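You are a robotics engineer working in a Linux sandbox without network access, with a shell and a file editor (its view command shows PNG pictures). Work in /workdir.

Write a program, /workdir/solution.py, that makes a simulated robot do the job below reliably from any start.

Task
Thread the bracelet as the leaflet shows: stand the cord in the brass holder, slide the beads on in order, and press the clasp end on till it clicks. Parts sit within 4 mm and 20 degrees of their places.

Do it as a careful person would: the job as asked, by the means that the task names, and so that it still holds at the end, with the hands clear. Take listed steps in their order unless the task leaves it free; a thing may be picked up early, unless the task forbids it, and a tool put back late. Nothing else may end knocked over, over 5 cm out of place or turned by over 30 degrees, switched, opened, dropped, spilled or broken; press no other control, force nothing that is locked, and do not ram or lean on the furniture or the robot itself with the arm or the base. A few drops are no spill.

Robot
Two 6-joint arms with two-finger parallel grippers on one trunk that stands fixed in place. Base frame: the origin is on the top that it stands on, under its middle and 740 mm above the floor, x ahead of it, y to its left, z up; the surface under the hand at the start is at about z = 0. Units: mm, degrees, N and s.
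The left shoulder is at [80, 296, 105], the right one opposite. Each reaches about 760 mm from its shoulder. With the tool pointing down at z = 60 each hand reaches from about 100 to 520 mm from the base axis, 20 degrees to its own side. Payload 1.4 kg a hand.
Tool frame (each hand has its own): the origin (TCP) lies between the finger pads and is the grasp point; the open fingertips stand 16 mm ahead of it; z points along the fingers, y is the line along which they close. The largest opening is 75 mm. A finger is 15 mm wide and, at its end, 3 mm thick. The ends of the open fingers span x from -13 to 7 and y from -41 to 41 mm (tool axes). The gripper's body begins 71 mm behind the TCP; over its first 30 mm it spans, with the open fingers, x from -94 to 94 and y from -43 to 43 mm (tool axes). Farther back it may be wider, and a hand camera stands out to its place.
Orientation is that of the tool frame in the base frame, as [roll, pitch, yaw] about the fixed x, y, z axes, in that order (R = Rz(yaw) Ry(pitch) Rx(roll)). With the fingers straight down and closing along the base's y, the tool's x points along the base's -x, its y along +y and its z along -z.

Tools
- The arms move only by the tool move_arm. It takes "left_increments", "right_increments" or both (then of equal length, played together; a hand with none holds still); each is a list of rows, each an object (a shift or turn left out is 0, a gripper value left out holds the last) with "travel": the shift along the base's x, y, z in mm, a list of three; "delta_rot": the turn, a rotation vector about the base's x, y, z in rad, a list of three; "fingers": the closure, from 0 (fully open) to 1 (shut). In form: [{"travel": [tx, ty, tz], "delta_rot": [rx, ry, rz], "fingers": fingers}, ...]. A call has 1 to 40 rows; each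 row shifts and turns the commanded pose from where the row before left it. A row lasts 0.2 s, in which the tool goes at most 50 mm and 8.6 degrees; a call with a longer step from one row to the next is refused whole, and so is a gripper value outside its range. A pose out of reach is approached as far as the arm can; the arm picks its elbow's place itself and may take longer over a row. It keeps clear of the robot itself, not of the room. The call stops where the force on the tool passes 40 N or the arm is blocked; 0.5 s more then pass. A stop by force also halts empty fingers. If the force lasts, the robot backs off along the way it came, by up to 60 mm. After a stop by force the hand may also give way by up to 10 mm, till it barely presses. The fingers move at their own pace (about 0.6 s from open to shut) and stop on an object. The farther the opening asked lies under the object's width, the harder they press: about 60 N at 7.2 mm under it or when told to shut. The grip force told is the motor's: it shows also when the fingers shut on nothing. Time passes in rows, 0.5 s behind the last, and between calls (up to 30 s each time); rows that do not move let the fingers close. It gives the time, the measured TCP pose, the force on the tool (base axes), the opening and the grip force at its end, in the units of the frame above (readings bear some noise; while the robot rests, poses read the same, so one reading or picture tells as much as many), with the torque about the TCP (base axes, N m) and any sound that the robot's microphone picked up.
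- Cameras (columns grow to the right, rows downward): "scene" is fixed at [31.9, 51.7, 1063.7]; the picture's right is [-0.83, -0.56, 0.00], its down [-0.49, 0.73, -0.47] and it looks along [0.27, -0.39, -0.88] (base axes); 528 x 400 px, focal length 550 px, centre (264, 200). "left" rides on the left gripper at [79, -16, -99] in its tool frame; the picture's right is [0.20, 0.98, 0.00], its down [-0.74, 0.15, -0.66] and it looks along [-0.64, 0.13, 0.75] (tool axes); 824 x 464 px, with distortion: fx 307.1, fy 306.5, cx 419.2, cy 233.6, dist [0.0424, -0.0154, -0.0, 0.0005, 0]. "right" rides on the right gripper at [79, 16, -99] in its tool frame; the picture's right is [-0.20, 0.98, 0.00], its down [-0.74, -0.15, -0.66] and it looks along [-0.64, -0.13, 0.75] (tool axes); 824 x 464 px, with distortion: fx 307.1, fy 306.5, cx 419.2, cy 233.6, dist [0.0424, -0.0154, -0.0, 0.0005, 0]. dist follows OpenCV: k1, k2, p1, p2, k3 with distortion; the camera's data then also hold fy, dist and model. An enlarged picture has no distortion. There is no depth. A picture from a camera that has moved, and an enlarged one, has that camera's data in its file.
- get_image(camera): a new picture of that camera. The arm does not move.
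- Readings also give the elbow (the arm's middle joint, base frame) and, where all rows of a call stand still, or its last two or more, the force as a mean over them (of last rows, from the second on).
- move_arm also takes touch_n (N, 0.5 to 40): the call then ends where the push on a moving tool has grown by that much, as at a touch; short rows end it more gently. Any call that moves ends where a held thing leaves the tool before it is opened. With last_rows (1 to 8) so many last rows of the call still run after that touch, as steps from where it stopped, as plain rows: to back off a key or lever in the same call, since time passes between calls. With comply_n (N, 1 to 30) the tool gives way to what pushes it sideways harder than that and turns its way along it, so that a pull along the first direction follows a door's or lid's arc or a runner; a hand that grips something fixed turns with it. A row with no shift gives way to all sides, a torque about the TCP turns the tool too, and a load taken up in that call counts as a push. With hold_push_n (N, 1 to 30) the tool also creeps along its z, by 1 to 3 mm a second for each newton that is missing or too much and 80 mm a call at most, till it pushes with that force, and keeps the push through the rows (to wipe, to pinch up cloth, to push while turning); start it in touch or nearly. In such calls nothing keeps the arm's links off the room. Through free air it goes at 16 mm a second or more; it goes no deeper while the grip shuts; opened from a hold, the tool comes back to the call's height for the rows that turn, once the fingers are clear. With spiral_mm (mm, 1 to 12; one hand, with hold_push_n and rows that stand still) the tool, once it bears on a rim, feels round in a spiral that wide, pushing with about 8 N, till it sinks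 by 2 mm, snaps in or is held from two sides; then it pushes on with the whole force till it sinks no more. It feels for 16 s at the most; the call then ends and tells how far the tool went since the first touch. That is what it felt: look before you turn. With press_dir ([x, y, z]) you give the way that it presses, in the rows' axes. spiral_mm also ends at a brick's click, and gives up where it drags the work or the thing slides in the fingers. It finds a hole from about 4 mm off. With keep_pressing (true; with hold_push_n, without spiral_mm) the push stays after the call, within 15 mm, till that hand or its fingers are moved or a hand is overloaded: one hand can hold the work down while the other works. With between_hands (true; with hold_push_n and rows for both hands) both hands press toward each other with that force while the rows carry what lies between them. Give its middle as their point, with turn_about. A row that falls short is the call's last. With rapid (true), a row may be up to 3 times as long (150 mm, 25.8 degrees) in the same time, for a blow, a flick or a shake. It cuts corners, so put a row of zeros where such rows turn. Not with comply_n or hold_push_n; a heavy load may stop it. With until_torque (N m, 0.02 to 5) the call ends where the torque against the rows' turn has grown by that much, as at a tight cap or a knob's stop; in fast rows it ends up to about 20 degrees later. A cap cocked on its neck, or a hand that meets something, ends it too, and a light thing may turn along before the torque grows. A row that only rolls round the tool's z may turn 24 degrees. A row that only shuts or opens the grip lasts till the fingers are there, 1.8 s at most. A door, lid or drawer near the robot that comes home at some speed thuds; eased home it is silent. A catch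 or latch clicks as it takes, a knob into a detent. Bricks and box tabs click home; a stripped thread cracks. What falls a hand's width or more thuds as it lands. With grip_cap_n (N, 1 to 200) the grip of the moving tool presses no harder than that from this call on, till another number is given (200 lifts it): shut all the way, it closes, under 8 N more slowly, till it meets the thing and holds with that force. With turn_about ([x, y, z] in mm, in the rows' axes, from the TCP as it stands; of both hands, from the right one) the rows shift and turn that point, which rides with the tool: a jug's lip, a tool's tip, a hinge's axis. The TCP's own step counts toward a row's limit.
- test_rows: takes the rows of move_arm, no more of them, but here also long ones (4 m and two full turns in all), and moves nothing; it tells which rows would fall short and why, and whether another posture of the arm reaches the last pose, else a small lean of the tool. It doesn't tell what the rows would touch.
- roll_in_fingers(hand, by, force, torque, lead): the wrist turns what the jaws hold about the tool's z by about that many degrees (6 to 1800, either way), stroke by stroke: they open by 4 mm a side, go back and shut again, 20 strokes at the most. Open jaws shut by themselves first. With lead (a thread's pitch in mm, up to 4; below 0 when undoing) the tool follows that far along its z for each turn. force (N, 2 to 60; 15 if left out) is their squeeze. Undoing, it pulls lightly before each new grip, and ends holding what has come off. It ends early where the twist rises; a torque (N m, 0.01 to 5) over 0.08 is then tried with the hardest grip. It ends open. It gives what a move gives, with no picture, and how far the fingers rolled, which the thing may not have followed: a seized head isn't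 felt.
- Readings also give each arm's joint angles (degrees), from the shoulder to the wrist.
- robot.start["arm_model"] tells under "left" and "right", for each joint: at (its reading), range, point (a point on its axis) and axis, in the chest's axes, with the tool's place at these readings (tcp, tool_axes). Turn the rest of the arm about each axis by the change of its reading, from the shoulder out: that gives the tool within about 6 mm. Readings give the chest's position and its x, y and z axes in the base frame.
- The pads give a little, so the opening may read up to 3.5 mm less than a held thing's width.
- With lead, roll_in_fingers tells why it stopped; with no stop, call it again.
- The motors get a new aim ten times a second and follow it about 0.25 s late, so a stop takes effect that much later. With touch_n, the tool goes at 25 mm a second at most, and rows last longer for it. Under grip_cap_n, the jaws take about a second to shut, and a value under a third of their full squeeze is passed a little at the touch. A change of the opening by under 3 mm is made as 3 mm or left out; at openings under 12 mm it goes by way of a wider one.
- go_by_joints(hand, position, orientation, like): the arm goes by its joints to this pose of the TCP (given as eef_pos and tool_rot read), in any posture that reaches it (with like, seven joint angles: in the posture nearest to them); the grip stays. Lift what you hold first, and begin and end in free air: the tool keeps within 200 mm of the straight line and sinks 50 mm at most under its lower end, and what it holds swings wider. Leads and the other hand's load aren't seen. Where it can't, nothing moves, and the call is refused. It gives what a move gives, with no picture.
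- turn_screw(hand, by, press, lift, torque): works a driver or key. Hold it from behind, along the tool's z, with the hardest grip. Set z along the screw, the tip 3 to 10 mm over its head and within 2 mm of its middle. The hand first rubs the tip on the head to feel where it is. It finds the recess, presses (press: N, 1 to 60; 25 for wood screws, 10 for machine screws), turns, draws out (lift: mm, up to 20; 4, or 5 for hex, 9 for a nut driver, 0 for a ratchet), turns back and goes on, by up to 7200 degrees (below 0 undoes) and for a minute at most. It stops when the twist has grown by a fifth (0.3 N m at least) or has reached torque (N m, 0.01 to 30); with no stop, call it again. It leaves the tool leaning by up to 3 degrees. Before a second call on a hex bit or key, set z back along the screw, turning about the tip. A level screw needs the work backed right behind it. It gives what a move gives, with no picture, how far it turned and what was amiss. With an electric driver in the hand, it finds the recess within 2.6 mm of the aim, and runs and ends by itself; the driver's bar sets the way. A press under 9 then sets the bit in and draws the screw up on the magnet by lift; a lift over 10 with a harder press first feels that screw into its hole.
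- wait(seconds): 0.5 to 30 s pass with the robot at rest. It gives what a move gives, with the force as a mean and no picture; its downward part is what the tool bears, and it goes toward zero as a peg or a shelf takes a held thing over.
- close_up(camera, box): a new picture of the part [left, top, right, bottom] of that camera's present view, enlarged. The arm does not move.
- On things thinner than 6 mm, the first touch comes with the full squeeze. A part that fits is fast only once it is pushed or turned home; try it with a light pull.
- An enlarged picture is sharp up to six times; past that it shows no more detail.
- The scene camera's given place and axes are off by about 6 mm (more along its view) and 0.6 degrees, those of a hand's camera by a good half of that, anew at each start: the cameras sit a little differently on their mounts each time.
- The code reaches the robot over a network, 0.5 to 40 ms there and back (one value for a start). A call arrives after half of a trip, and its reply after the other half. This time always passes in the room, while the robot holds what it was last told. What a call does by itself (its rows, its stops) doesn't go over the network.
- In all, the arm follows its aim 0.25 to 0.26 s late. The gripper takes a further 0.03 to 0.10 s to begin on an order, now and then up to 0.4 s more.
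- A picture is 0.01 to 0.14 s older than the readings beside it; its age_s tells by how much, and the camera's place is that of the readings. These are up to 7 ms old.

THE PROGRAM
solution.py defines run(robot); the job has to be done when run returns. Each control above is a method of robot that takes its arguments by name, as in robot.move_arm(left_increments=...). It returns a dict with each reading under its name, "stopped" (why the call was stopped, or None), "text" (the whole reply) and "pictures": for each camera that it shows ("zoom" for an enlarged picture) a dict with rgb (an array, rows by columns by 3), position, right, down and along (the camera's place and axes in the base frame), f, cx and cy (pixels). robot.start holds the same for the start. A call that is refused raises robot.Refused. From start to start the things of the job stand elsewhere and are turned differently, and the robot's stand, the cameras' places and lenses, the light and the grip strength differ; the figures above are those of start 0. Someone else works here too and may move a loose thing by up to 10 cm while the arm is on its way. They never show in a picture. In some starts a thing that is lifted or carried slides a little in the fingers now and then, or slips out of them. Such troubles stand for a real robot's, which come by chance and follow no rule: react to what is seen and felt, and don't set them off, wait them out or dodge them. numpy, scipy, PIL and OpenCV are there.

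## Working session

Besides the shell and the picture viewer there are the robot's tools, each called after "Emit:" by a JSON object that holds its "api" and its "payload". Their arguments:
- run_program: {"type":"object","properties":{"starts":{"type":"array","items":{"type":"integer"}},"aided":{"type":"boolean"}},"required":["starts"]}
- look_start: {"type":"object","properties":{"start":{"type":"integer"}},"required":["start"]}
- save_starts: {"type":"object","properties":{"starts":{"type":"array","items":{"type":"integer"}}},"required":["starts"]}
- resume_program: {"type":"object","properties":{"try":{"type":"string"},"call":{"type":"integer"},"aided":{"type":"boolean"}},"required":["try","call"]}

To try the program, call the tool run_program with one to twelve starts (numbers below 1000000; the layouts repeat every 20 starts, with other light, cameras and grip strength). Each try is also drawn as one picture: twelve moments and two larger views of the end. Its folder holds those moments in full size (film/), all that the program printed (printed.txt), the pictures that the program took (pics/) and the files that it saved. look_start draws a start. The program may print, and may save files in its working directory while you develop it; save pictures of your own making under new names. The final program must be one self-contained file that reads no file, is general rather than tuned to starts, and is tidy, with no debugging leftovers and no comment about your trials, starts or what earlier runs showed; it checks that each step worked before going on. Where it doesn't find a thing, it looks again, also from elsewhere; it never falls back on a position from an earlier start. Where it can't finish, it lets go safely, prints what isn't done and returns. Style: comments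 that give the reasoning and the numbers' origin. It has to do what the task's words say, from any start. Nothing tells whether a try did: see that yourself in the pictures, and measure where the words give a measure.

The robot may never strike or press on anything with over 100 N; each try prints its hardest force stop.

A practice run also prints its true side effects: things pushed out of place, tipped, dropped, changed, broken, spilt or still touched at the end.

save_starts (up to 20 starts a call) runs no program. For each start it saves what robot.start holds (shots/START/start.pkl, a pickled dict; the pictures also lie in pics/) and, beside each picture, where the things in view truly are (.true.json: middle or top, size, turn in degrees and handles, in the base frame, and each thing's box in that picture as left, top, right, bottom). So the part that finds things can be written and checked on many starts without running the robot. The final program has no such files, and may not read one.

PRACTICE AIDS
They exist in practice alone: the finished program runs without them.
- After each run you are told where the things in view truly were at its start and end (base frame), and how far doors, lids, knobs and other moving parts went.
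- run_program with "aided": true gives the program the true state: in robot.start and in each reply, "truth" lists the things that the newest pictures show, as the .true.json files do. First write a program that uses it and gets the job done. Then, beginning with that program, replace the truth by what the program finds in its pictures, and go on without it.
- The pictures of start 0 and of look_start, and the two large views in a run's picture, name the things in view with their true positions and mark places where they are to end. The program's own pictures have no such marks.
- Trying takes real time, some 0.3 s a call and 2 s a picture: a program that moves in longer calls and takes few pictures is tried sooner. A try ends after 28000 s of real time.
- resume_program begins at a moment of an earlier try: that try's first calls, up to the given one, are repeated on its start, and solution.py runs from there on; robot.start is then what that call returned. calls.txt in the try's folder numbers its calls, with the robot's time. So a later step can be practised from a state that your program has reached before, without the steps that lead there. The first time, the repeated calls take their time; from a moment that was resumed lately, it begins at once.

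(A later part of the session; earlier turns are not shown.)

```bash
cd /workdir; sed -n 295,495p p3.py
```

```text
                                   capped_end_ahead(view, pose) if pointing else pose, kind) for score, _ in scores]
        return [find for find in distinct(finds, 12) if find[0] > least]

    def scan(self, point):
        """Looks over the 170 mm of bench round a point from above, and notes the beads there."""
        hand, point = self.hand, point * [1, 1, 0]
        azimuth, distance = bearing(point - hand.model.base), np.hypot(*(point - hand.model.base)[:2])

        def awkwardness(radius, lean, height):
            # The camera is 90 mm behind the fingers and 80 above them; its view is free of the
            # fingers about 21 degrees off the tool's axis. Lower down it sees less at once.
            off_axis = np.degrees(np.arctan2(distance - radius + 90, height + 80)) - lean
            return abs(off_axis - 21) + abs(radius + 30 - distance) / 10 + (170 - height) / 8

        hand.open(75)
        stands = itertools.product((150, 180, 220, 260), (0, 5, 10, 15), (170, 115))
        lookouts = (hand.lookout(azimuth, *stand) for stand in sorted(stands, key=lambda stand: awkwardness(*stand)))
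        if not any(hand.room(lookout) > 15 and hand.travel(lookout) for lookout in lookouts):
            return
        view = hand.look(point, 170)
        self.level_near(view, point)
        tiles = [point + (x, y, 3) for x, y in itertools.product(range(-72, 73, 36), repeat=2)]
        finds = [find for tile in tiles if view.shows(view.project(tile)) for find in self.beads_at(view, tile, 21)]
        # What is seen on the cord, or in line with it, is no loose bead.
        finds = [find for find in finds if find[1].p[2] < 25 and np.hypot(*(find[1].p - self.holder.p)[:2]) > 25]
        finds = [(merit - 0.2 * sum(np.linalg.norm(pose.p - place) < 15 for place in self.refuted), pose, kind)
                 for merit, pose, kind in finds]
        finds = [find for find in finds if find[0] > LEAST_MERIT]
        others = [bead for bead in self.beads if all(np.linalg.norm(bead[1].p - find[1].p) > 14 for find in finds)]
        self.beads = distinct(finds + others, 14)

    def look_round(self, kind, place):
        """A bead has gone missing at that place; wherever it is now, the fingers have to know."""
        self.last_seen[kind] = place
        self.hand.lift_clear()
        self.scan(place)

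    def find(self, kind):
        """A loose bead of that kind: a known one, else looked for round its last place, then all over."""
        def places():
            last = self.last_seen.get(kind)
            if last is not None:
                yield last
            yield from [tray.p for tray in self.trays]
            self.missed.add(kind)
            if last is not None:
                # Silver on the light bench stands out only from some angles, so the views overlap.
                yield from [last + polar(azimuth, 110) for azimuth in range(0, 360, 60)]
                yield from [last + polar(azimuth, 55) for azimuth in range(30, 360, 120)]
            self.survey()
            yield from [tray.p for tray in self.trays]
            for behind, right in itertools.product((-70, 60, -200), range(-280, 281, 140)):
                yield self.holder((right, behind, 0))

        for place in itertools.chain([None], places()):
            if place is not None:
                self.scan(place)
            for bead in self.beads:
                if bead[2] == kind:
                    self.beads.remove(bead)
                    return bead[1]
        raise GiveUp(f'no loose {kind} bead was found')

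    def in_hand(self, view, shape, held):
        """Where a bead sits in the tool's frame; the pads leave it free only to slide and pivot on them."""
        def past_finger(points):
            return points[:, 1] < shape.half[0] - 1.5

        view, fits = view.within(self.hand.pose), []
        across = unit(np.cross(Y, held.p - view.pose.p))
        guesses = [held.moved(slide * across, Y * np.radians(pivot))
                   for slide in np.arange(-7, 7.1, 0.7) for pivot in range(-30, 31, 10)]
        # The leaflet's printed lines may pass for an outline, but there is only blank paper inside them.
        coarse = view.coarse(held.p, 0.3)
        ranked = coarse.search(shape, guesses, 0.2, past_finger, textured=True)
        for _, guess in [(0, held)] + distinct(ranked, 1)[:3]:
            guess = Pose(guess.p * [1, 0, 1], guess.R)
            pose, share = view.match(shape, guess, (0.8, 0.3, 0.8), (0.7, 1.5, 0.7), 0.2, past_finger)
            score = sum(score for score, _ in coarse.search(shape, [pose], 0, past_finger, textured=True))
            # Of two poses that fit about as well, that nearer to the last known one is likelier.
            change = np.linalg.norm(pose.p - held.p) / 40 + angle_between(pose.R, held.R) / 170
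            fits.append(((share + score) / 2 - change, pose))
        return max(fits, key=lambda fit: fit[0])[1]

    # The cord

    def cord_lean(self):
        """As upright as the wrist allows on the whole way, for the camera to keep the foot in view."""
        for lean in range(15, 46, 2):
            way = cord_grip(self.block, lean).moved(24 * Z), cord_grip(self.holder, lean).moved(42 * Z)
            if all(self.hand.posture(pose, spare=4) is not None for pose in way):
                return lean
        raise GiveUp('the cord is out of reach')

    def take_cord(self):
        """Grips the cord by its narrow sides; returns the pose of its foot in the tool's frame."""
        hand = self.hand
        for _ in range(5):
            hand.open(45)
            if not hand.travel(cord_grip(self.block, self.cord_lean()).moved(10 * Z - 80 * self.block.R[:, 1])):
                raise GiveUp('there is no clear way to the cord')
            for back, reach, swing in ((40, 60, 16), (0, 20, 16), (0, 10, 0)):
                view = hand.look(self.block.p + 15 * Z, 70 + 2 * reach)
                block = self.level_on(view, BLOCK, self.block, reach, swing)
                if block is None:
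                    break
                self.block, hand.cord = block, block.p
                if swing:
                    lean = self.cord_lean()
                    hand.go(cord_grip(block, lean).moved(5 * Z - back * block.R[:, 1]))
            else:
                hand.creep(CORD_GRIP, cord_grip(block, lean)(CORD_GRIP), 1)
                hand.close(30)
                block = self.level_on(hand.look(block.p + 15 * Z, 80), BLOCK, block, 6, 0) or block
                if 8 < hand.width < 11:
                    hand.holding, hand.cord = hand.width, None
                    return hanging(hand.pose.inv()(block.p + BLOCK_FLOOR * Z))
                hand.open(45)
            hand.move(-60 * self.block.R[:, 1])
            self.survey()
        raise GiveUp('the cord could not be gripped')

    def stand_cord(self):
        for _ in range(3):
            # A cord that slips as it is drawn out drops back into its block.
            with contextlib.suppress(Slipped):
                self.seat_cord(self.take_cord())
                return self.learn_tip()
        raise GiveUp('the cord keeps slipping from the fingers')

    def seat_cord(self, held):
        """Carries the gripped cord to the holder, steers its foot into the socket and presses it home."""
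        hand = self.hand

        def above_socket(gap):
            return self.holder.moved((HOLDER_TOP + gap) * Z)

        def near_foot(points):
            return held.inv()(hand.pose.inv()(points))[:, 2] < 60

        # Out of the block's 16 mm socket; the arm can lift it higher only nearer to its base.
        hand.move(24 * Z, pace=8)
        hand.move(18 * Z + 25 * unit((hand.model.base - hand.pose.p) * [1, 1, 0]), pace=15)
        # Short of the socket the whole holder is in view.
        for back in (25 + upright_lean(held), 40 + upright_lean(held)):
            hand.go(above_socket(16).moved(-back * self.holder.R[:, 1]) @ held.inv(), pace=15)
            holder = self.level_on(hand.look(self.holder.p + 25 * Z, 140), HOLDER, self.holder, 50)
            if holder is not None:
                break
        else:
            raise GiveUp('the holder is not where it was seen')
        self.note_holder(holder)
        aim, ahead, hand.heard = Aim(0.9, 0), holder.R[:, 1], ''
        for _ in range(10):
            hand.go(above_socket(15) @ held.inv(), pace=10)
            for gap in (7, 0.5):
                view = hand.look(self.holder.p + 35 * Z, 75)
                self.holder = self.level_on(view, HOLDER, self.holder, 12, 0) or self.holder
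                foot = view.coarse(self.holder.p, 0.4).search(CORD, [hand.pose @ held], 15, near_foot)[0][1]
                held = hanging(hand.pose.inv()(view.match(CORD, foot, 0.5, 1, 0.2, near_foot)[0].p))
                hand.creep(held.p, above_socket(gap).p + aim.best() * ahead, 0.4 + gap / 20)
            offset = (hand.pose(held.p) - self.holder.p) @ ahead
            hand.lower(hand.pose(held.p)[2] - HOLDER_FLOOR - 1)
            if hand.pose(held.p)[2] < HOLDER_FLOOR + 6:
                break
            aim.learn(offset, False)
            hand.move(8 * Z)
        else:
            raise GiveUp('the cord would not go into the holder')
        snapped = self.press(CORD_GRIP)
        hand.cord = self.holder.p
        hand.move(-80 * ahead)
        if not snapped:
            raise GiveUp('the foot of the cord did not snap into the holder')

    def press(self, point):
        """Presses what stands between the fingers straight down, ever harder, and lets go of it.

        Returns whether it was heard to snap home. It does so only if it is square to its seat;
        if not, it settles while it is let go, and is gripped and pressed anew."""
        hand, start = self.hand, self.hand.pose
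        for _ in range(4):
            hand.close(60)
            snapped = hand.push(point, np.arange(3, 40, 2.5), lambda: bool(re.search('snap|click', hand.heard)))
            hand.open(36)
            if snapped:
                return True
            hand.go(start.moved(6 * Z))
            hand.creep(point, start(point), 1)
        return False

    def learn_tip(self):
        """From behind the cord's tip, in the posture for threading, levels on the holder."""
        hand = self.hand
        self.tip = self.holder.moved((HOLDER_FLOOR + CORD_LENGTH) * Z)
        R = axes_for(bearing(self.holder.R[:, 1]), LEAN)
        if not hand.travel(Pose(self.tip.p - 75 * self.holder.R[:, 1] + 10 * Z, R)):
            raise GiveUp('the tip of the cord is out of reach')
        holder = self.level_on(hand.look(self.holder.p + 15 * Z, 110), HOLDER, self.holder, 30)
        if holder is None:
            raise GiveUp('the holder is not seen from above')
```

```bash
cd /workdir; cat p2.py; cat p1c.py
```

```text
# The arm

class GiveUp(Exception):
    """The job cannot go on; the text tells why."""


class Slipped(Exception):
    """What the fingers held has left them."""


def axes_for(heading, lean):
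    """Tool axes: fingers down, leaning toward heading (degrees), closing across it."""
    return turn_z(heading) @ turn(-Y * np.radians(lean)) @ np.diag([-1, 1, -1])


def polar(azimuth, radius):
    return radius * turn_z(azimuth) @ X


def row_between(a, b):
    return {'travel': (b.p - a.p).tolist(), 'delta_rot': rotvec(b.R @ a.R.T).tolist()}


class Kinematics:
    """The right arm, from the model that the robot gives of itself."""

    MOVING = [0, 1, 3, 4, 5, 6]  # the third of the seven listed joints is a dummy
    STIFFNESS = np.array([80, 80, 80, 10, 10, 10])  # N m/rad, from how each yields to a load

    def __init__(self, start):
        model = start['arm_model']['right']
        chest = Pose(start['chest position'], np.transpose(start['chest axes']))
        self.at, self.range, points, axes = (np.array(model[key])[self.MOVING]
                                             for key in ('at', 'range', 'point', 'axis'))
        self.points, self.axes = chest(points), unit(axes @ chest.R.T)
        self.tool = chest @ Pose(model['tcp'], Rotation.from_matrix(np.transpose(model['tool_axes'])).as_matrix())
        self.base = self.points[0] * [1, 1, 0]

    def forward(self, joints):
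        """The tool's pose, and each joint's point and axis."""
        link, points, axes = Pose(), [], []
        for point, axis, angle in zip(self.points, self.axes, np.radians(joints - self.at)):
            points.append(link(point))
            axes.append(link.R @ axis)
            R = turn(axis * angle)
            link = link @ Pose(point - R @ point, R)
        return link @ self.tool, np.array(points), np.array(axes)

    def solve(self, pose, spare):
        """Joint angles, elbow up and spare degrees short of every limit; None if there are none."""
        azimuth = bearing(pose.p - self.base)
        joints = np.array([azimuth, 10, 90, 60, 90, (azimuth - bearing(pose.R[:, 1]) + 270) % 360 - 180])
        for _ in range(50):
            tool, points, axes = self.forward(joints)
            error = np.r_[pose.p - tool.p, 200 * rotvec(pose.R @ tool.R.T)]
            if abs(error).max() < 0.05:
                room = np.minimum(joints - self.range[:, 0], self.range[:, 1] - joints)
                return joints if room.min() >= spare else None
            J = np.vstack([np.cross(axes, tool.p - points).T, 200 * axes.T])
            step = np.degrees(np.linalg.solve(J.T @ J + 25 * np.eye(6), J.T @ error))
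            joints = joints + step * min(1, 20 / abs(step).max())
        return None


class Hand:
    """The right hand and its camera.

    The motors' readings are some degrees off the truth. Hence poses are kept in a frame that is
    levelled anew at each place (see level), and whatever must be exact is measured in the same
    picture, or the same posture, as the thing it has to meet."""

    # Boxes round the fingers, the body and the camera (tool axes, low and high corner).
    BOXES = np.array([[(-40, -40, -71), (10, 40, 16)], [(-94, -43, -110), (10, 43, -71)],
                      [(10, 0, -125), (103, 37, -88)]])
    # The arm is soft, about 1 mm a newton: trailing its aim by so many mm is a light touch, and
    # more than friction can account for.
    TOUCH = 7

    def __init__(self, robot):
        self.robot, self.model = robot, Kinematics(robot.start)
        self.tilt, self.rise = np.eye(3), 0.0
        self.holding, self.heard = 0, ''  # the width of what is held; the sounds so far
        self.bench = None  # the holder's pose, which tells where wall, leaflet and loom are
        self.cord = None  # where the cord stands
        self.note(robot.start)
        self.given_mount = self.read.inv() @ View(robot.start['pictures']['right']).pose
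        self.mount = self.given_mount

    def note(self, reply):
        self.read = Pose(reply['right_eef_pos'],
                         Rotation.from_euler('xyz', reply['right_tool_rot'], degrees=True).as_matrix())
        self.joints = np.array(reply['right_joint angles'])[Kinematics.MOVING]
        self.width = reply['right_width']
        self.heard += str(reply.get('heard', ''))

    def levelled(self, read):
        return Pose(read.p + self.rise * Z, self.tilt @ read.R)

    def as_read(self, pose):
        return Pose(pose.p - self.rise * Z, self.tilt.T @ pose.R)

    @property
    def pose(self):
        return self.levelled(self.read)

    def level(self, seen):
        """Corrects the frame by a thing known to stand flat on the bench; returns its new pose."""
        upright = turn(np.cross(seen.R[:, 2], Z))
        place = self.pose.p + upright @ (seen.p - self.pose.p)
        self.tilt, self.rise = upright @ self.tilt, self.rise - place[2]
        return Pose(place * [1, 1, 0], upright @ seen.R)

    def look(self, point=None, span=0):
        """A picture; with a point, enlarged so that span (mm) about it fills the height."""
        if point is None:
            picture = self.robot.get_image(camera='right')['pictures']['right']
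        else:
            wide = self.robot.start['pictures']['right']
            size = np.array(wide['rgb'].shape[1::-1])
            x, y, depth = (self.pose @ self.mount).inv()(point)
            k = wide['f'] / max(depth, 1)
            half = size / 2 * np.clip(k * span / size[1], 1 / 6, 1)
            middle = np.clip([wide['cx'] + k * x, wide['cy'] + k * y], half, size - half)
            box = [int(round(edge)) for edge in (*(middle - half), *(middle + half))]
            picture = self.robot.close_up(camera='right', box=box)['pictures']['zoom']
        view = View(picture)
        self.read = view.pose @ self.given_mount.inv()
        view.pose = self.pose @ self.mount
        return view

    def send(self, rows, **options):
        """Plays the rows; returns whether they ran to their end."""
        for first in range(0, len(rows), 40):
            reply = self.robot.move_arm(right_increments=rows[first:first + 40], **options)
            self.note(reply)
            if self.holding and reply['stopped']:
                self.note(self.robot.wait(seconds=1))
            if self.width < self.holding - 4:
                self.holding = 0
                raise Slipped('the part slipped from the fingers')
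            if reply['stopped']:
                return False
        return True

    def move(self, shift, spin=np.zeros(3), pace=25):
        """A straight move from where the last one ended, at most pace mm and 6 degrees a row."""
        count = int(max(np.linalg.norm(shift) / pace, np.degrees(np.linalg.norm(spin)) / 6)) + 1
        row = {'travel': (shift / count).tolist(), 'delta_rot': (spin / count).tolist()}
        return self.send([row] * count + [{}])

    def go(self, goal, pace=25):
        """Goes straight to the goal; friction may leave it 2 or 3 mm short."""
        self.move(goal.p - self.pose.p, rotvec(goal.R @ self.pose.R.T), pace)

    def lift_clear(self):
        """Straight up, if need be, till the fingers are well over the tallest bead (24 mm, in its tray)."""
        self.move(max(0, 65 - self.pose.p[2]) * Z)

    def creep(self, point, goal, within):
        """Brings a point of the tool down to the goal, and to within so many mm of it sideways.

        The joints stick for 1 to 3 mm and then jump, unless they are kept moving one way. So the
        hand sinks all along, the more slowly the farther it is off, and steers in small steps.
        Returns False if something stops it more than 4 mm short."""
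        aim = self.pose.p[2]
        for _ in range(30):
            error = goal - self.pose(point)
            off, left, lag = np.hypot(*error[:2]), -error[2], self.pose.p[2] - aim
            if lag > self.TOUCH:
                self.move((lag - 2) * Z)
                return left < 4
            if left < 0.6 and off < within:
                break
            sink = (np.clip(left / 3, 1, 4) if off < within + left / 6 else 0.3) * (left > 0.6)
            steer = error[:2] * min(0.8, (0.7 + off / 3) / (off + 1e-9))
            if not self.move(np.r_[steer, -sink]):
                return False
            aim -= sink
        return True

    def open(self, width):
        self.holding = 0
        self.send([{'fingers': 1 - width / 75}])

    def close(self, force):
        self.send([{'fingers': 1}, {}], grip_cap_n=force)

    def lower(self, depth):
        """Goes down by depth (mm), or to a light touch, which is taken back; returns how far it got."""
        start, sunk, lag = self.pose.p[2], 0, 0
        while lag < self.TOUCH and sunk < depth - 1:
            step = np.clip(depth - sunk, 2, 3)
            self.move(-step * Z)
            lag, sunk = lag + step - (start - self.pose.p[2] - sunk), start - self.pose.p[2]
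        if lag > 3:
            self.move((lag - 2) * Z)
        return sunk

    def push(self, point, forces, done):
        """Pushes straight down at a point of the tool with each force (N) in turn, until done().

        A plain downward aim would bend the soft wrist and shove the work sideways. So each joint
        is aimed off by just the angle that its share of the force will bend it back."""
        start, joints = self.read, self.joints
        _, points, axes = self.model.forward(joints)
        lever = np.cross(axes, start(point) - points)[:, 2] / 1000
        aim, aims = self.model.forward(joints)[0], []
        shift, spin = np.zeros(3), np.zeros(3)
        for force in forces:
            aims.append(aim)
            aim = self.model.forward(joints - np.degrees(lever * force / Kinematics.STIFFNESS))[0]
            aim = aim.moved(shift, spin)
            if not self.send([row_between(aims[-1], aim), {}, {}]):
                return done()
            if done():
                break
            # What the model misses shows as a sideways or turning drift, and is fed back.
            drift = rotvec(start.R @ self.read.R.T)
            aside = (start(point) - self.read(point)) * [1, 1, 0] - np.cross(drift, self.read.R @ point)
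            shift, spin = shift + 0.6 * aside, spin + 0.6 * drift
        back = [aim] + aims[::-1]
        self.send([row_between(a, b) for a, b in zip(back, back[1:])] + [{}])
        return done()

    def clearance(self, joints):
        """How far (mm) the arm stays from the standing cord and from what bounds the bench."""
        read, points, axes = self.model.forward(joints)
        tool, gap = self.levelled(read), np.inf
        # Balls round the elbow, the forearm and the wrist's motors.
        outward = axes[4] * np.sign(axes[4] @ (points[4] - points[5]))
        balls = np.array([points[2], (points[2] + points[3]) / 2, points[3], points[4] + 22 * outward, points[5]])
        radii = np.array([55, 45, 45, 39, 39])
        if self.cord is not None:
            rod = self.cord * [1, 1, 0] + np.arange(20, 220, 10)[:, None] * Z
            local = tool.inv()(rod)[:, None]
            outside = np.maximum(0, np.maximum(self.BOXES[:, 0] - local, local - self.BOXES[:, 1]))
            gap = min(np.linalg.norm(outside, axis=2).min() - 8,
                      (np.linalg.norm(rod[:, None] - balls, axis=2) - radii).min() - 12)
        if self.bench is not None:
            corners = tool([c for box in self.BOXES for c in itertools.product(*box.T)])
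            gap = min(gap, 2 * (corners[8:, 2].min() - 14))  # body and camera stay over the trays' walls
            for places, radius in ((corners, 0), (balls, radii)):
                # From the holder: the wall is 345 mm to the right, the loom's parts (135 high)
                # begin 350 mm to the left, the leaflet leans back from 145 mm behind.
                right, behind, up = self.bench.inv()(places).T
                bounds = [345 - right, np.maximum(350 + right, up - 135), 145 + 0.25 * up - behind]
                gap = min(gap, np.min(bounds - np.array(radius)))
        return gap

    def lookout(self, azimuth, radius=180, lean=5, height=170):
        """A pose drawn in toward the arm's base, where it can swing past everything on the bench."""
        return self.levelled(Pose(self.model.base + polar(azimuth, radius) + height * Z, axes_for(azimuth, lean)))

    def posture(self, pose, spare=2):
        return self.model.solve(self.as_read(pose), spare)

    def room(self, *poses):
        """The least clearance (mm) at these poses; below zero if one is out of reach."""
        return min(-np.inf if joints is None else self.clearance(joints) for joints in map(self.posture, poses))

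    def route(self, goal, then=()):
        """Rows of a clear way to the goal, from which the poses in then can be reached; or None."""
        if self.room(goal, *then) < 3:
            return None
        start, end = self.joints, self.posture(goal)
        wanted = min(25, self.clearance(start), self.clearance(end)) - 3
        floor = min(55, self.pose.p[2], goal.p[2]) - 5
        # Straight, or else drawn in toward the base at either end, or both, and no farther than need be.
        vias = [[]]
        for stand in [(230, LEAN, 90), (205, LEAN, 90)] * bool(self.holding) + [(230, 10), (180, 10)]:
            first, last = (self.posture(self.lookout(joints[0], *stand)) for joints in (start, end))
            vias += [[last], [first], [first, last]]
        for margin, via in itertools.product((wanted, min(wanted, 10)), vias):
            stops = [start, *via, end]
            # Steps of 3.5 degrees at the shoulder and 6 at the wrist stay within a row's limits.
            path = [start] + [joints for a, b in zip(stops, stops[1:]) for joints in np.linspace(
                a, b, int(max(abs(b - a)[:3].max() / 3.5, abs(b - a)[3:].max() / 6)) + 2)[1:]]
            poses = [self.model.forward(joints)[0] for joints in path]
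            if min(pose.p[2] for pose in poses) + self.rise < floor or min(map(self.clearance, path)) < margin:
                continue
            # Only the robot knows whether the hand would meet its own body.
            probe = poses[:-1:len(poses) // 25 + 2] + [poses[-1]] + [self.as_read(pose) for pose in then]
            verdict = self.robot.test_rows(right_increments=[row_between(*ab) for ab in zip(probe, probe[1:])])
            if 'every row is in reach' in verdict['text']:
                return self.rows_along(poses)
            short = re.search(r'row (\d+)', verdict['text'])
            if short and int(short[1]) >= len(probe) - 1 - len(then):
                return None
        return None

    @staticmethod
    def rows_along(poses):
        rows = []
        for row in map(row_between, poses, poses[1:]):
            count = int(max(np.linalg.norm(row['travel']) / 45, np.linalg.norm(row['delta_rot']) / 0.14)) + 1
            rows += [{key: [x / count for x in value] for key, value in row.items()}] * count
        return rows + [{}]

    def travel(self, goal, then=()):
        """Goes to the goal by a clear way; returns False if there is none."""
        rows = self.route(goal, then)
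        if rows is None:
            return False
        if not self.send(rows) or np.linalg.norm(self.pose.p - goal.p) > 25:
            raise GiveUp('the arm was stopped on its way')
        return True


def slab(half_x, half_y, low, high, radius, crease=False, step=2.5):
    """A box with rounded edges; with crease, the rim of its top shows all round."""
    ball = np.vstack([oval(np.cos(t), np.cos(t), np.sin(t), 2, 16)
                      for t in np.linspace(-1.5, 1.5, 7)]) * radius
    square = np.array([(1, 1, 0), (-1, 1, 0), (-1, -1, 0), (1, -1, 0)])
    inner = square * [half_x - radius, half_y - radius, 0]
    skin = [corner + z * Z + ball for corner in inner for z in (low + radius, high - radius)]
    rim = inner + 0.7 * radius * square + (high - 0.3 * radius) * Z
    return Solid(skin, [rim] * crease, step=step)


class Group:
    """Several shapes in one frame."""

    def __init__(self, *parts):
        self.parts = parts

    def outline(self, eye):
        return tuple(map(np.vstack, zip(*[part.outline(eye) for part in self.parts])))


class Felt:
    """The felt of a tray, as far as it shows: up to a wall's foot, or up to the rim that hides it."""

    def outline(self, eye):
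        half, points, along = (71.3, 52.4), [], []
        for axis, out in ((0, X), (0, -X), (1, Y), (1, -Y)):
            edge, run = half[axis] * out + 4 * Z, np.cross(Z, out)
            if eye @ out > half[axis]:
                edge = edge + 0.35 * out + 8.7 * Z
            steps = np.arange(8 - half[1 - axis], half[1 - axis] - 8, 2.5)
            points += [edge + s * run for s in steps]
            along += [run] * len(steps)
        return np.array(points), np.array(along)


TRAY = Group(slab(78, 59.1, 2, 13.9, 2.55), Felt())
HOLDER = Group(slab(55, 35, 0, 8, 1.7), slab(20, 17, 7.5, 30, 0.5, crease=True, step=1.5))
BLOCK = slab(30, 30, 0, 22, 1.0)
# The cord is stiff: an oval shaft with a chamfered tip, on a silver foot.
CORD_LENGTH, FOOT_HEIGHT = 195, 20
FOOT = Solid([oval(7.5 - inset, 5.5 - inset, z) for inset, z in ((0.6, 0), (0, 1), (0, 19), (0.6, 20))])
SHAFT = Solid([oval(4.98, 2.9, z, 3.3) for z in (FOOT_HEIGHT, CORD_LENGTH)], step=1)
CORD = Group(FOOT, SHAFT)
TIP = Solid([oval(4.98, 2.9, -60, 3.3), oval(4.98, 2.9, -1.13, 3.3), oval(4.03, 2.07, 0, 3.3)],
            top=[oval(4.03, 2.07, 0, 3.3)], step=0.3)
CORD_GRIP = np.array([0, 0, 9])  # where the shaft crosses the pads (tool axes)
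# Heights over the bench: the floors of the block's and the holder's sockets, the holder's top.
BLOCK_FLOOR, HOLDER_FLOOR, HOLDER_TOP = 6, 14, 30
# A bead may rest upright, on its wide side, on its narrow side or, if it has a top, upside down.
RESTS = np.eye(3), turn(X * np.pi / 2), turn(Y * np.pi / 2), turn(X * np.pi)
# The cord's tip is in reach only with the tool leaning 25 degrees or more, so beads are taken at 28.
LEAN = 28
# Leaning farther back or forward, the gripper's body or its camera would come down on a tray.
LEANS = -35, 37
# A bead in full view has a merit of about 2; corners and shadows come to 1.4 or so.
LEAST_MERIT = 1.45
```

```bash
cd /workdir; cat p1.py p1b.py; cat dev.py; cat multi.py raw.py off.py
```

```text
"""Threads the slider bracelet with the right arm.

It surveys the bench, stands the cord in the brass holder and presses its foot home, slides the nine
beads on in the leaflet's order, puts the clasp end on the tip and presses it till it clicks.

The arm's readings are some millimetres and degrees off, while a bead has about a millimetre of play
on the cord. So each part is found by fitting its outline to the hand camera's picture, and a bead is
steered onto the cord while both show in the same picture. Each step is checked: a grip by the
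fingers' width, a bead by how far the cord is still bare, a press by the sound of its snap.

Units are mm, degrees and N, in the base frame unless another is named.
"""
import colorsys
import contextlib
import copy
import itertools
import re

import cv2
import numpy as np
from scipy.ndimage import gaussian_filter1d
from scipy.spatial.transform import Rotation

# Geometry and pictures

X, Y, Z = np.eye(3)


def turn(w):
    """The matrix of a rotation vector (rad)."""
    return cv2.Rodrigues(np.asarray(w, float))[0]


def turn_z(degrees):
    return turn(Z * np.radians(degrees))


def rotvec(R):
    return Rotation.from_matrix(R).as_rotvec()


def angle_between(R, S):
    return np.degrees(np.arccos(np.clip((np.trace(R @ S.T) - 1) / 2, -1, 1)))


def unit(v):
    return v / (np.linalg.norm(v, axis=-1, keepdims=True) + 1e-12)


def bearing(v):
    return np.degrees(np.arctan2(v[1], v[0]))


def aligned(R, direction):
    """R, turned so that whichever of its axes is nearest to the direction lies along it."""
    parts = direction @ R
    axis = abs(parts).argmax()
    return turn(np.cross(R[:, axis], direction * np.sign(parts[axis]))) @ R


class Pose:
    """A rigid placement; a @ b composes two, a(points) moves points."""

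    def __init__(self, p=(0, 0, 0), R=np.eye(3)):
        self.p, self.R = np.array(p, float), np.array(R, float)

    def __call__(self, points):
        return np.asarray(points, float) @ self.R.T + self.p

    def __matmul__(self, other):
        return Pose(self(other.p), self.R @ other.R)

    def inv(self):
        return Pose(-self.p @ self.R, self.R.T)

    def moved(self, shift=0, spin=(0, 0, 0)):
        return Pose(self.p + shift, turn(spin) @ self.R)


def oval(a, b, z, power=3.0, count=72):
    """A superellipse with half axes a and b at height z."""
    t = (np.arange(count) + 0.5) * 2 * np.pi / count
    c, s = np.cos(t), np.sin(t)
    r = (abs(c) ** power + abs(s) ** power) ** (-1 / power)
    return np.stack([a * r * c, b * r * s, np.full(count, z)], 1)


def around(loop, step):
    """Evenly spaced points on a closed polygon, with its direction at each."""
    edge = np.roll(loop, -1, 0) - loop
    ends = np.cumsum(np.linalg.norm(edge, axis=1))
    at = np.arange(step / 2, ends[-1], step)
    i = np.searchsorted(ends, at)
    along = unit(edge[i])
    return loop[i] + edge[i] - along * (ends[i] - at)[:, None], along


class Solid:
    """A convex body, known by its silhouette and by the rims drawn on its two end faces."""

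    def __init__(self, skin, top=(), bottom=(), step=0.5):
        self.skin, self.step = np.vstack(skin), step
        self.rims = [(rim, 1) for rim in top] + [(rim, -1) for rim in bottom]

    def silhouette(self, eye):
        ahead = unit(self.skin.mean(0) - eye)
        side = unit(np.cross(ahead, np.eye(3)[np.argmin(abs(ahead))]))
        rays = (self.skin - eye) @ np.array([side, np.cross(ahead, side), ahead]).T
        flat = (1000 * rays[:, :2] / rays[:, 2:]).astype('f4')
        return self.skin[cv2.convexHull(flat, returnPoints=False)[:, 0]]

    def outline(self, eye):
        """Points and directions of the edges seen from eye (all in the body's frame)."""
        loops = [self.silhouette(eye)]
        loops += [rim for rim, side in self.rims if unit(eye - rim[0])[2] * side > 0.15]
        parts = [around(loop, self.step) for loop in loops]
        return np.vstack([p for p, _ in parts]), np.vstack([d for _, d in parts])


class View:
    """A picture, freed of distortion, and the pose of the camera that took it."""

    def __init__(self, picture):
        self.rgb, self.f = picture['rgb'], picture['f']
        self.centre = np.array([picture['cx'], picture['cy']])
        self.size = np.array(self.rgb.shape[1::-1])
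        if picture.get('dist') is not None:
            cx, cy = self.centre - 0.5
            lens = np.array([[self.f, 0, cx], [0, picture['fy'], cy], [0, 0, 1]])
            ideal = np.array([[self.f, 0, cx], [0, self.f, cy], [0, 0, 1]])
            maps = cv2.initUndistortRectifyMap(lens, np.array(picture['dist']), None, ideal,
                                               tuple(self.size), cv2.CV_32FC1)
            self.rgb = cv2.remap(self.rgb, *maps, cv2.INTER_CUBIC, borderMode=cv2.BORDER_REPLICATE)
        self.smooth = cv2.GaussianBlur(self.rgb.astype('f4'), (0, 0), 0.8)
        axes = np.array([picture['right'], picture['down'], picture['along']]).T
        self.pose = Pose(picture['position'], Rotation.from_matrix(axes).as_matrix())
        self.signed = False  # whether an edge counts only if it is brighter on the shape's side

    def within(self, frame):
        """The same view, with everything to be given in that frame."""
        view = copy.copy(self)
        view.pose = frame.inv() @ self.pose
        return view

    def woody(self, signed=False):
        """The same view with red less blue for its picture: wood and brass alone stand out."""
        view = copy.copy(self)
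        view.signed = signed
        red, blue = self.smooth[..., :1], self.smooth[..., 2:]
        view.smooth = (250 * (red - blue) / (red + blue + 40)).repeat(3, 2)
        return view

    def overhead(self, centre, half, grain):
        """The view as if its camera were turned straight down: a level shift then only shifts
        the picture. It covers half (mm) to each side of centre, at grain mm a pixel."""
        view = copy.copy(self)
        view.pose = Pose(self.pose.p, np.diag([1, -1, -1]))
        view.f, view.size = (self.pose.p - centre)[2] / grain, np.full(2, int(2 * half / grain))
        view.centre = view.size / 2 + (self.pose.p - centre)[:2] * [1, -1] / grain
        steps = (np.arange(view.size[0]) + 0.5 - view.size[0] / 2) * grain
        uv = self.project(centre + steps[None, :, None] * X - steps[:, None, None] * Y)
        blur = 0.4 * grain * self.scale(centre)
        view.smooth = self.sample(uv, cv2.GaussianBlur(self.smooth, (0, 0), min(blur, 3)))
        view.smooth[~self.shows(uv, 1)] = np.nan
        return view

    def project(self, points):
        d = self.pose.inv()(points)
        return self.centre + self.f * d[..., :2] / np.maximum(d[..., 2:], 1)

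    def shows(self, uv, margin=4):
        return ((uv > margin) & (uv < self.size - margin)).all(-1)

    def scale(self, point):
        """Pixels per millimetre at that point."""
        return self.f / max(self.pose.inv()(point)[2], 1)

    def sample(self, uv, image=None):
        uv = (uv - 0.5).astype('f4')
        return cv2.remap(self.smooth if image is None else image, uv[..., 0], uv[..., 1],
                         cv2.INTER_LINEAR, borderMode=cv2.BORDER_REPLICATE)

    def outline(self, shape, pose, keep=None):
        """The shape's edges in this picture: points in space, pixels and pixel normals."""
        points, along = shape.outline(pose.inv()(self.pose.p))
        points, along = pose(points), along @ pose.R.T
        uv = self.project(points)
        tangent = unit(self.project(points + 0.05 * along) - uv)
        ok = self.shows(uv) & (True if keep is None else keep(points))
        return points[ok], uv[ok], tangent[ok, ::-1] * [-1, 1]

    def edges(self, uv, normal, reach):
        """Along each normal: how far off the likeliest edge lies (pixels), and how clear it is."""
        t = np.arange(-np.ceil(reach) - 1.5, np.ceil(reach) + 1.6, 0.5)
        line = uv[:, None] + t[:, None] * normal[:, None]
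        tangent = normal[:, None, ::-1] * [-1, 1]
        profile = sum(self.sample(line + k * tangent) for k in (-2, 0, 2)) / 3
        slope = np.linalg.norm((profile[:, 2:] - profile[:, :-2]).clip(0 if self.signed else -np.inf), axis=2)
        before, mid, after, t = slope[:, :-2], slope[:, 1:-1], slope[:, 2:], t[2:-2]
        # Clear edges count alike, however bright: a glint must not outbid the true rim.
        clear = mid / (mid + 8) * (mid >= after) * (mid > before) * (mid > 2)
        pick = np.arange(len(uv)), (clear * np.exp(-0.5 * (t / reach) ** 2)).argmax(1)
        a, b, c = before[pick], mid[pick], after[pick]
        return t[pick[1]] + 0.25 * (a - c) / np.minimum(a - 2 * b + c, -1e-6), clear[pick]

    def fit(self, shape, pose, shift, spin, reaches, keep=None, prior=None):
        """Draws the pose onto the edges; returns it and the share of the outline found.

        shift (mm) and spin (degrees) tell how far, along and about the base axes, the truth
        may lie from the prior pose."""
        prior = prior or pose
        trust = np.diag(1 / np.r_[np.ones(3) * shift, np.radians(np.ones(3) * spin)] ** 2)
        share = 0
        for reach in reaches:
            points, uv, normal = self.outline(shape, pose, keep)
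            if len(uv) < 12:
                return pose, 0
            miss, clear = self.edges(uv, normal, reach)
            d = self.pose.inv()(points)
            slant = -(normal * d[:, :2]).sum(1) / d[:, 2]
            pull = (np.c_[normal, slant] * self.f / d[:, 2:]) @ self.pose.R.T
            J = np.c_[pull, np.cross(points - pose.p, pull)]
            drift = np.r_[pose.p - prior.p, rotvec(pose.R @ prior.R.T)]
            noise, step = max(0.6, reach / 4), np.zeros(6)
            for _ in range(6):
                # Neighbouring edge points err alike, so a whole outline counts as 40 readings.
                weight = 40 / len(uv) * clear / (noise ** 2 + (miss - J @ step) ** 2)
                step = np.linalg.solve(J.T * weight @ J + trust, J.T * weight @ miss - trust @ drift)
            pose = pose.moved(step[:3], step[3:])
            share = np.mean((abs(miss - J @ step) < 1) * np.minimum(2 * clear, 1))
        return pose, share

    def match(self, shape, pose, shift, spin, grain, keep=None, reaches=(6, 4, 3, 2)):
        """Fits from coarse (grain mm a pixel) to fine; the share is that of the coarse fit."""
        rough, share = self.coarse(pose.p, grain).fit(shape, pose, shift, spin, reaches, keep)
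        return self.fit(shape, rough, shift, spin, (3, 2, 2), keep, pose)[0], share

    def colour(self, shape, pose, white):
        """Hue (degrees) and saturation of what lies inside the shape's silhouette."""
        uv = self.project(pose(0.85 * shape.silhouette(pose.inv()(self.pose.p))))
        mask = cv2.fillConvexPoly(np.zeros(self.smooth.shape[:2], 'u1'), uv.astype('i4'), 1)
        hue, saturation, _ = colorsys.rgb_to_hsv(*(cv2.mean(self.smooth, mask)[:3] / white + 1e-3))
        return 360 * hue, saturation

    def search(self, shape, poses, reach, keep=None, textured=False):
        """Slides each pose up to reach (mm) across the picture; returns (score, pose), best first.

        Only the direction of edges is compared, so that colour, light and reflections matter
        little. For a textured thing it also counts that there are edges of any kind inside the
        outline and none just outside it, which tells a shiny bead from its shadow."""
        def direction(x, y):
            # A doubled angle is the same for an edge and its reverse.
            return (x * np.hypot(x, y), y * np.hypot(x, y)) if self.signed else (x * x - y * y, 2 * x * y)

        gx, gy = (cv2.Sobel(self.smooth, -1, *d, scale=1 / 8) for d in ((1, 0), (0, 1)))
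        energy, scale = (gx * gx + gy * gy).sum(2), self.scale(poses[0].p)
        field = [part.sum(2) / (energy + 30) for part in direction(gx, gy)] + [energy / (energy + 100)]
        r, rim = int(reach * scale) + 1, int(3 * scale) + 1
        field = cv2.copyMakeBorder(np.nan_to_num(np.dstack(field)), *[r + rim] * 4, cv2.BORDER_CONSTANT)
        found = []
        for pose in poses:
            _, uv, normal = self.outline(shape, pose, keep)
            if len(uv) < 12:
                continue
            cells = uv.astype('i4') + r + rim
            low, high = cells.min(0) - rim, cells.max(0) + 1 + rim
            stamp = np.zeros((*(high - low)[::-1], 3), 'f4')
            np.add.at(stamp[..., :2], tuple((cells - low).T[::-1]), np.transpose(direction(*normal.T)) / len(uv))
            if textured:
                outside = cv2.fillConvexPoly(np.ones(stamp.shape[:2], 'u1'), cv2.convexHull(cells - low), 0)
                gap = cv2.distanceTransform(outside, cv2.DIST_L2, 3) / scale
                inner, outer = gap == 0, (gap > 1) & (gap < 3)
                stamp[..., 2] = 0.7 * (inner / inner.sum() - outer / outer.sum())
            window = field[low[1] - r:high[1] + r, low[0] - r:high[0] + r]
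            _, score, _, at = cv2.minMaxLoc(cv2.matchTemplate(window, stamp, cv2.TM_CCORR))
            shift = self.pose.R[:, :2] @ (np.array(at) - r) / self.scale(pose.p)
            found.append((score, pose.moved(shift)))
        return sorted(found, key=lambda f: -f[0])

    def coarse(self, point, grain):
        """The view shrunk to grain mm a pixel at that point."""
        view, k = copy.copy(self), min(1, 1 / (grain * self.scale(point)))
        view.smooth = cv2.resize(self.smooth, None, fx=k, fy=k, interpolation=cv2.INTER_AREA)
        view.f, view.centre, view.size = self.f * k, self.centre * k, np.array(view.smooth.shape[1::-1])
        return view


# The parts. All sizes are their own (mm), as measured with this robot's camera.

def barrel(a, b, height, taper, power, crease=True, cap=None):
    """A bead about its middle, long axis along x: its wall draws in by taper toward both ends."""
    skin = [oval(a - taper * abs(z) ** power, b - taper * abs(z) ** power, z * height / 2)
            for z in np.sin(np.linspace(-np.pi / 2, np.pi / 2, 15))]
    bottom, top = [[oval(*HOLE, z)] + [oval(a - taper, b - taper, z)] * crease
                   for z in (-height / 2, height / 2)]
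    solid = Solid(skin, [oval(cap, cap, height / 2, 2)] if cap else top, bottom)
    solid.half = np.array([a, b, height / 2])
    return solid


HOLE = 5.9, 3.97
CERAMIC, METAL = barrel(8.95, 7.12, 12.92, 1.19, 4.1), barrel(8.02, 6.1, 10.9, 0.8, 2.2)
# Each kind's shape, hue (degrees; None for silver) and range of saturation. The blue and the
# copper bead are spares, which the fingers only have to miss.
KINDS = {
    'spacer': (barrel(7.47, 5.55, 8.93, 0.4, 8.7, crease=False), None, (0, 0.2)),
    'teal': (CERAMIC, 181, (0.35, 1)),
    'red': (CERAMIC, 359, (0.35, 1)),
    'blue': (CERAMIC, 231, (0.35, 1)),
    'gold': (METAL, 41, (0.52, 1)),
    'copper': (METAL, 19, (0.52, 1)),
    'crystal': (barrel(7.6, 5.67, 19.9, 0.38, 29), 40, (0.14, 0.5)),
    'clasp': (barrel(7.47, 5.52, 16.0, 0.53, 30, crease=False, cap=3.27), None, (0, 0.2)),
}
# The leaflet's order, from the holder up.
ORDER = 'spacer', 'teal', 'gold', 'red', 'crystal', 'red', 'gold', 'teal', 'spacer', 'clasp'


# ---------------- development wrapper (not part of the final program)
import pickle, traceback, functools, os, time
np.set_printoptions(precision=1, suppress=True, linewidth=200)
TR = open('trace.txt', 'w'); DEPTH = [0]; PICS = []; TRUTH = {}; NOTES = []; STATS = []
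def T(*a): print('  ' * DEPTH[0] + ' '.join(str(x) for x in a), file=TR, flush=True)
def fmt(x):
    if isinstance(x, Pose): return f'<{x.p} y{bearing(x.R[:,0]):.0f} t{np.degrees(np.arccos(np.clip(abs(x.R[2,2]),0,1))):.1f}>'
    if isinstance(x, (tuple, list)): return '(' + ','.join(fmt(y) for y in x[:12]) + ')'
    if isinstance(x, (float, np.floating)): return f'{x:.2f}'
    if isinstance(x, (np.ndarray, str, int, bool, np.bool_)) or x is None: return str(x)
    if isinstance(x, View): return f'v{getattr(x, "n", "")}'
    return SHN.get(id(x), '_')
SHN = {id(v[0]): k for k, v in KINDS.items()}; SHN.update({id(globals()[k]): k for k in ('TRAY', 'HOLDER', 'BLOCK', 'CORD', 'TIP')})
def traced(cls, name, pre=False):
    f = getattr(cls, name) if cls else globals()[name]
    @functools.wraps(f)
    def g(*a, **k):
        s = name + fmt(a[1:] if cls else a)
        if pre: T(s)
        DEPTH[0] += 1
        try: r = f(*a, **k)
        finally: DEPTH[0] -= 1
        if not pre or r is not None: T('=' if pre else s + ' =', fmt(r))
        return r
    setattr(cls, name, g) if cls else globals().__setitem__(name, g)
for n in ('survey', 'scan', 'find', 'take_cord', 'stand_cord', 'press', 'learn_tip', 'pick', 'set_down', 'onto_cord', 'close_clasp', 'thread') + tuple(n for n in ('stand_up', 'recover') if hasattr(Job, n)): traced(Job, n, True)
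for n in ('level_on', 'in_hand', 'see_tip', 'bare_down_to', 'see_shaft', 'is_on', 'see_again', 'cord_lean'): traced(Job, n)
for n in ('go', 'lower', 'travel'): traced(Hand, n)
traced(None, 'fingertip_error')
_creep = Hand.creep; QUIET = [False]
def creep(self, point, goal, within):
    e0 = goal - self.pose(point); n = self.robot.n; QUIET[0] = True
    try: r = _creep(self, point, goal, within)
    finally: QUIET[0] = False
    T('creep', e0, '->', goal - self.pose(point), 'in', self.robot.n - n, '' if r else 'BLOCKED'); return r
Hand.creep = creep
_look = Hand.look
def look(self, *a):
    v = _look(self, *a); v.n = len(PICS); v.marks = []
    PICS.append(dict(jpg=cv2.imencode('.jpg', v.rgb[:, :, ::-1], [1, 97])[1], f=v.f, centre=v.centre, pose=(v.pose.p, v.pose.R), hand=(self.pose.p, self.pose.R), marks=v.marks, width=self.width, truth=self.robot.truth, mount=(self.mount.p, self.mount.R)))
    return v
Hand.look = look
_match = View.match
def match(self, shape, pose, shift, spin, grain, keep=None, reaches=(6, 4, 3, 2)):
    p, s = _match(self, shape, pose, shift, spin, grain, keep, reaches)
    if hasattr(self, 'marks'): self.marks.append((SHN.get(id(shape)), s, p.p, p.R, self.outline(shape, p, keep)[1].astype('f2')))
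    if shape in (TIP, CORD) or keep is not None: T('~', SHN.get(id(shape)), f'{s:.2f}', fmt(p), 'd', p.p - pose.p)
    return p, s
View.match = match
_ih = Job.in_hand
def ih(self, view, shape, held):
    r = _ih(self, view, shape, held); PICS[view.n].update(kind=SHN[id(shape)], prior=(held.p, held.R), held=(r.p, r.R), tip=(self.tip.p, self.tip.R)); return r
Job.in_hand = ih
_bd = Job.bare_down_to
def bd(self):
    r = _bd(self); PICS[-1].update(stack=self.stack, top=r, holder=(self.holder.p, self.holder.R), tip=(self.tip.p, self.tip.R)); T('stack', self.stack); return r
Job.bare_down_to = bd
_ba = Job.beads_at
def ba(self, view, spot, reach, least=1.45, likely=RESTS[0]):
    r = _ba(self, view, spot, reach, least, likely); PICS[view.n].update(white=self.white, pose=(view.pose.p, view.pose.R)); PICS[view.n].setdefault('spots', []).append((spot, reach))
    if least > 1.4:
        for m, p, k in r:
            if self.missed or m < 1.7: T('found', view.n, k, f'{m:.2f}', fmt(p))
    return r
Job.beads_at = ba
DROPS = 0
if DROPS:
    _ts = Job.to_station; _send = Hand.send; ARM = [False]; RNG = []; LEFT = [0]
    def ts(self):
        ARM[0] = LEFT[0] > 0
        try: _ts(self)
        finally: ARM[0] = False
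    def send(self, rows, **k):
        if ARM[0] and self.holding:
            ARM[0] = False; LEFT[0] -= 1; cut = RNG[0].integers(1, len(rows) - 3); self.holding = 0
            _send(self, rows[:cut] + [dict(r, fingers=0.6) for r in rows[cut:cut + 2]] + [{}] * 5); T('DROP at', self.pose.p); _send(self, [{'fingers': 1}]); raise Slipped
        return _send(self, rows, **k)
    Job.to_station = ts; Hand.send = send
    HID = []; NAMES = dict(spacer='ribbed', clasp='clasp', crystal='crystal', gold='gold barrel', red='red ceramic', teal='teal ceramic')
    _sc = Job.scan
    def sc(self, point):
        _sc(self, point); self.beads = [(m, p, 'blue' if any(k == h and np.linalg.norm(p.p - q) < 24 for h, q in HID) else k) for m, p, k in self.beads]
    Job.scan = sc
    def th(self, kind):
        drops = 3 if kind == 'clasp' else 2; LEFT[0] = drops
        if kind == 'teal': return
        0; hand = self.hand; log = []; n0 = hand.robot.n
        def truth():
            hand.look(); c = [t for t in hand.robot.truth if NAMES[kind] in t[0] and t[1][2] > 100]; return c and c[0][2:]
        try:
            for _ in range(6 * drops):
                try:
                    held = self.pick(kind)
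                    HID.extend((k, p.p) for _, p, k in self.beads if k == kind); self.beads = [(m, p, 'blue' if k == kind else k) for m, p, k in self.beads]
                    if not fit_for_threading(held): log.append('s'); self.set_down(*self.load); continue
                    if LEFT[0]: log.append('f'); self.to_station()
                    self.to_station(); log.append(f'OK{truth()}'); self.set_down(*self.load); break
                except Slipped:
                    log.append('D'); self.last_seen[kind] = hand.pose.p; self.missed.add(kind); self.look_round(kind, hand.pose.p)
        except GiveUp as e:
            log.append('FAILED ' + str(e)); self.withdraw()
        print(kind, ''.join(log), hand.robot.n - n0)
    Job.thread = th; Job.close_clasp = lambda self: None
_learn = Aim.learn
def learn(self, offset, hit):
    b = self.best(); _learn(self, offset, hit); T('AIM', f'{b:.1f} got {offset:.1f}', 'hit' if hit else 'MISS'); STATS.append(hit)
Aim.learn = learn
_level = Hand.level
def level(self, seen):
    r = _level(self, seen); T('~frame', np.degrees(rotvec(self.tilt)), f'{self.rise:.1f}'); return r
Hand.level = level
class Spy:
    def __init__(s, robot): s.Refused = robot.Refused; s.r = robot; s.start = robot.start; s.n = 0; s.t = 0; s.see(robot.start)
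    def see(s, r):
        s.truth = [(t['name'], t['centre'], t['yaw'], t['tilt']) for t in r.get('truth') or []]
        for t in r.get('truth') or []:
            if not any(k in t['name'] for k in ('ceramic', 'gold barrel', 'ribbed', 'crystal', 'clasp', 'tray', 'bracelet cord', 'copper')): continue
            key = (t['name'], tuple(t['centre']), t['yaw'], t['tilt'])
            if key not in TRUTH: TRUTH[key] = 1; T('#', t['name'], t['centre'], t['yaw'], t['tilt'])
    def __getattr__(s, name):
        def call(**k):
            r = getattr(s.r, name)(**k); s.n += 1; s.t = r.get('t', s.t)
            if name == 'move_arm':
                rows = k['right_increments']; d = sum((np.array(x.get('travel', [0, 0, 0.])) for x in rows))
                if not QUIET[0] or r['stopped'] or r.get('heard'): T(f'.{s.n} t{r["t"]} n{len(rows)}', d, '->', r['right_eef_pos'], 'F', r.get('right_mean force', r['right_contact_force']), 'w', r['right_width'], r.get('heard') or '', r['stopped'] or '')
                if r['stopped']: NOTES.append(f'{s.n}:' + r['stopped'][:70])
            elif name == 'test_rows':
                if 'every' not in r['text']: T('?', r['text'][22:110])
            else: s.see(r)
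            return r
        return call
_run = run
def run(robot):
    spy = Spy(robot); t0 = time.process_time()
    if DROPS:
        RNG.append(np.random.default_rng(int(abs(sum(robot.start['right_eef_pos']) * 10))))
        globals()['ORDER'] = ['clasp', 'spacer', 'crystal', 'gold', 'red', 'teal']
    try: _run(spy)
    except Exception: print(traceback.format_exc()[-700:])
    pickle.dump(PICS, open('pics.pkl', 'wb'))
    print(f'calls {spy.n} pics {len(PICS)} t {spy.t:.0f} cpu {time.process_time() - t0:.0f}', 'tries', ''.join('+' if h else '-' for h in STATS), NOTES[:4])
import sys,pickle,cv2,numpy as np,glob
from mont import mont
# multi.py cols scale run:idx,idx ...
ims=[];labs=[]
for a in sys.argv[3:]:
    r,ix=a.split(':'); d=sorted(glob.glob(f'runs/{r}'))[0]; P=pickle.load(open(d+'/pics.pkl','rb'))
    for i in map(int,ix.split(',')):
        p=P[i]; im=cv2.imdecode(p['jpg'],1)
        for k,(n,s,_,_,uv) in enumerate(p['marks']):
            col=[(0,255,0),(255,0,255),(255,255,0),(0,0,255),(0,255,255)][k%5]
            for q in uv[::2].astype(float): cv2.circle(im,tuple(int(x) for x in (q-.5)*16),16,col,-1,cv2.LINE_AA,4)
            if k<8: cv2.putText(im,f'{n} {s:.2f}',(4,60+24*k),0,.8,col,2)
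        ims.append(im); labs.append(f'{r[-2:]}:{i}')
mont(ims,int(sys.argv[1]),scale=float(sys.argv[2]),labels=labs)
import sys,pickle,cv2,numpy as np,glob
from mont import mont
ims=[];labs=[]
for a in sys.argv[3:]:
    r,ix=a.split(':'); d=sorted(glob.glob(f'runs/{r}'))[0]; P=pickle.load(open(d+'/pics.pkl','rb'))
    for i in map(int,ix.split(',')):
        ims.append(cv2.imdecode(P[i]['jpg'],1)); labs.append(f'{r[-2:]}:{i}')
mont(ims,int(sys.argv[1]),scale=float(sys.argv[2]),labels=labs)
# offline helpers
import pickle,glob,numpy as np,cv2
exec(''.join(open(f'/workdir/{p}.py').read() for p in ('p1','p1b','p1c','p2','p3')))
np.set_printoptions(precision=1,suppress=True,linewidth=200)
def pics(run): return pickle.load(open(sorted(glob.glob(f'/workdir/runs/{run}'))[0]+'/pics.pkl','rb'))
def mkview(p):
    R=p['pose'][1]
    return View(dict(rgb=cv2.imdecode(p['jpg'],1)[:,:,::-1].copy(),f=p['f'],cx=p['centre'][0],cy=p['centre'][1],position=p['pose'][0],right=R[:,0],down=R[:,1],along=R[:,2]))
class Fake:
    def __init__(s,k): s.start=pickle.load(open(f'/workdir/shots/{k}/start.pkl','rb'))
    def test_rows(s,**k): return {'text':'every row is in reach'}
L=pickle.load(open('/workdir/my/L.pkl','rb'))
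KNAME={'silver ribbed spacer':'spacer','teal ceramic bead':'teal','gold barrel bead':'gold','red ceramic bead':'red','crystal barrel':'crystal','silver clasp end':'clasp'}
def mkjob(k):
    J=Job(Fake(k)); h=J.hand; H=np.r_[L[k]['H'][:2],0]; J.note_holder(Pose(H,turn_z(-90))); h.cord=H
    c=L[k]['cord']; c=c['centre'] if isinstance(c,dict) else c; J.block=Pose([c[0],c[1],0],turn_z(-90))
    B=[np.array(t['centre'])*[1,1,0] for t in L[k]['B']]
    if len(B)==10: J.trays=[Pose((B[a]+B[b]+B[c]+B[d])/4,turn_z(bearing(B[a]+B[b]-B[c]-B[d]))) for a,b,c,d in ((0,2,4,6),(1,3,5,9))]
    J.beads=[(2,Pose(t['centre'],turn_z(t['yaw'])),KNAME[t['name']]) for t in L[k]['B']]
    return J
```

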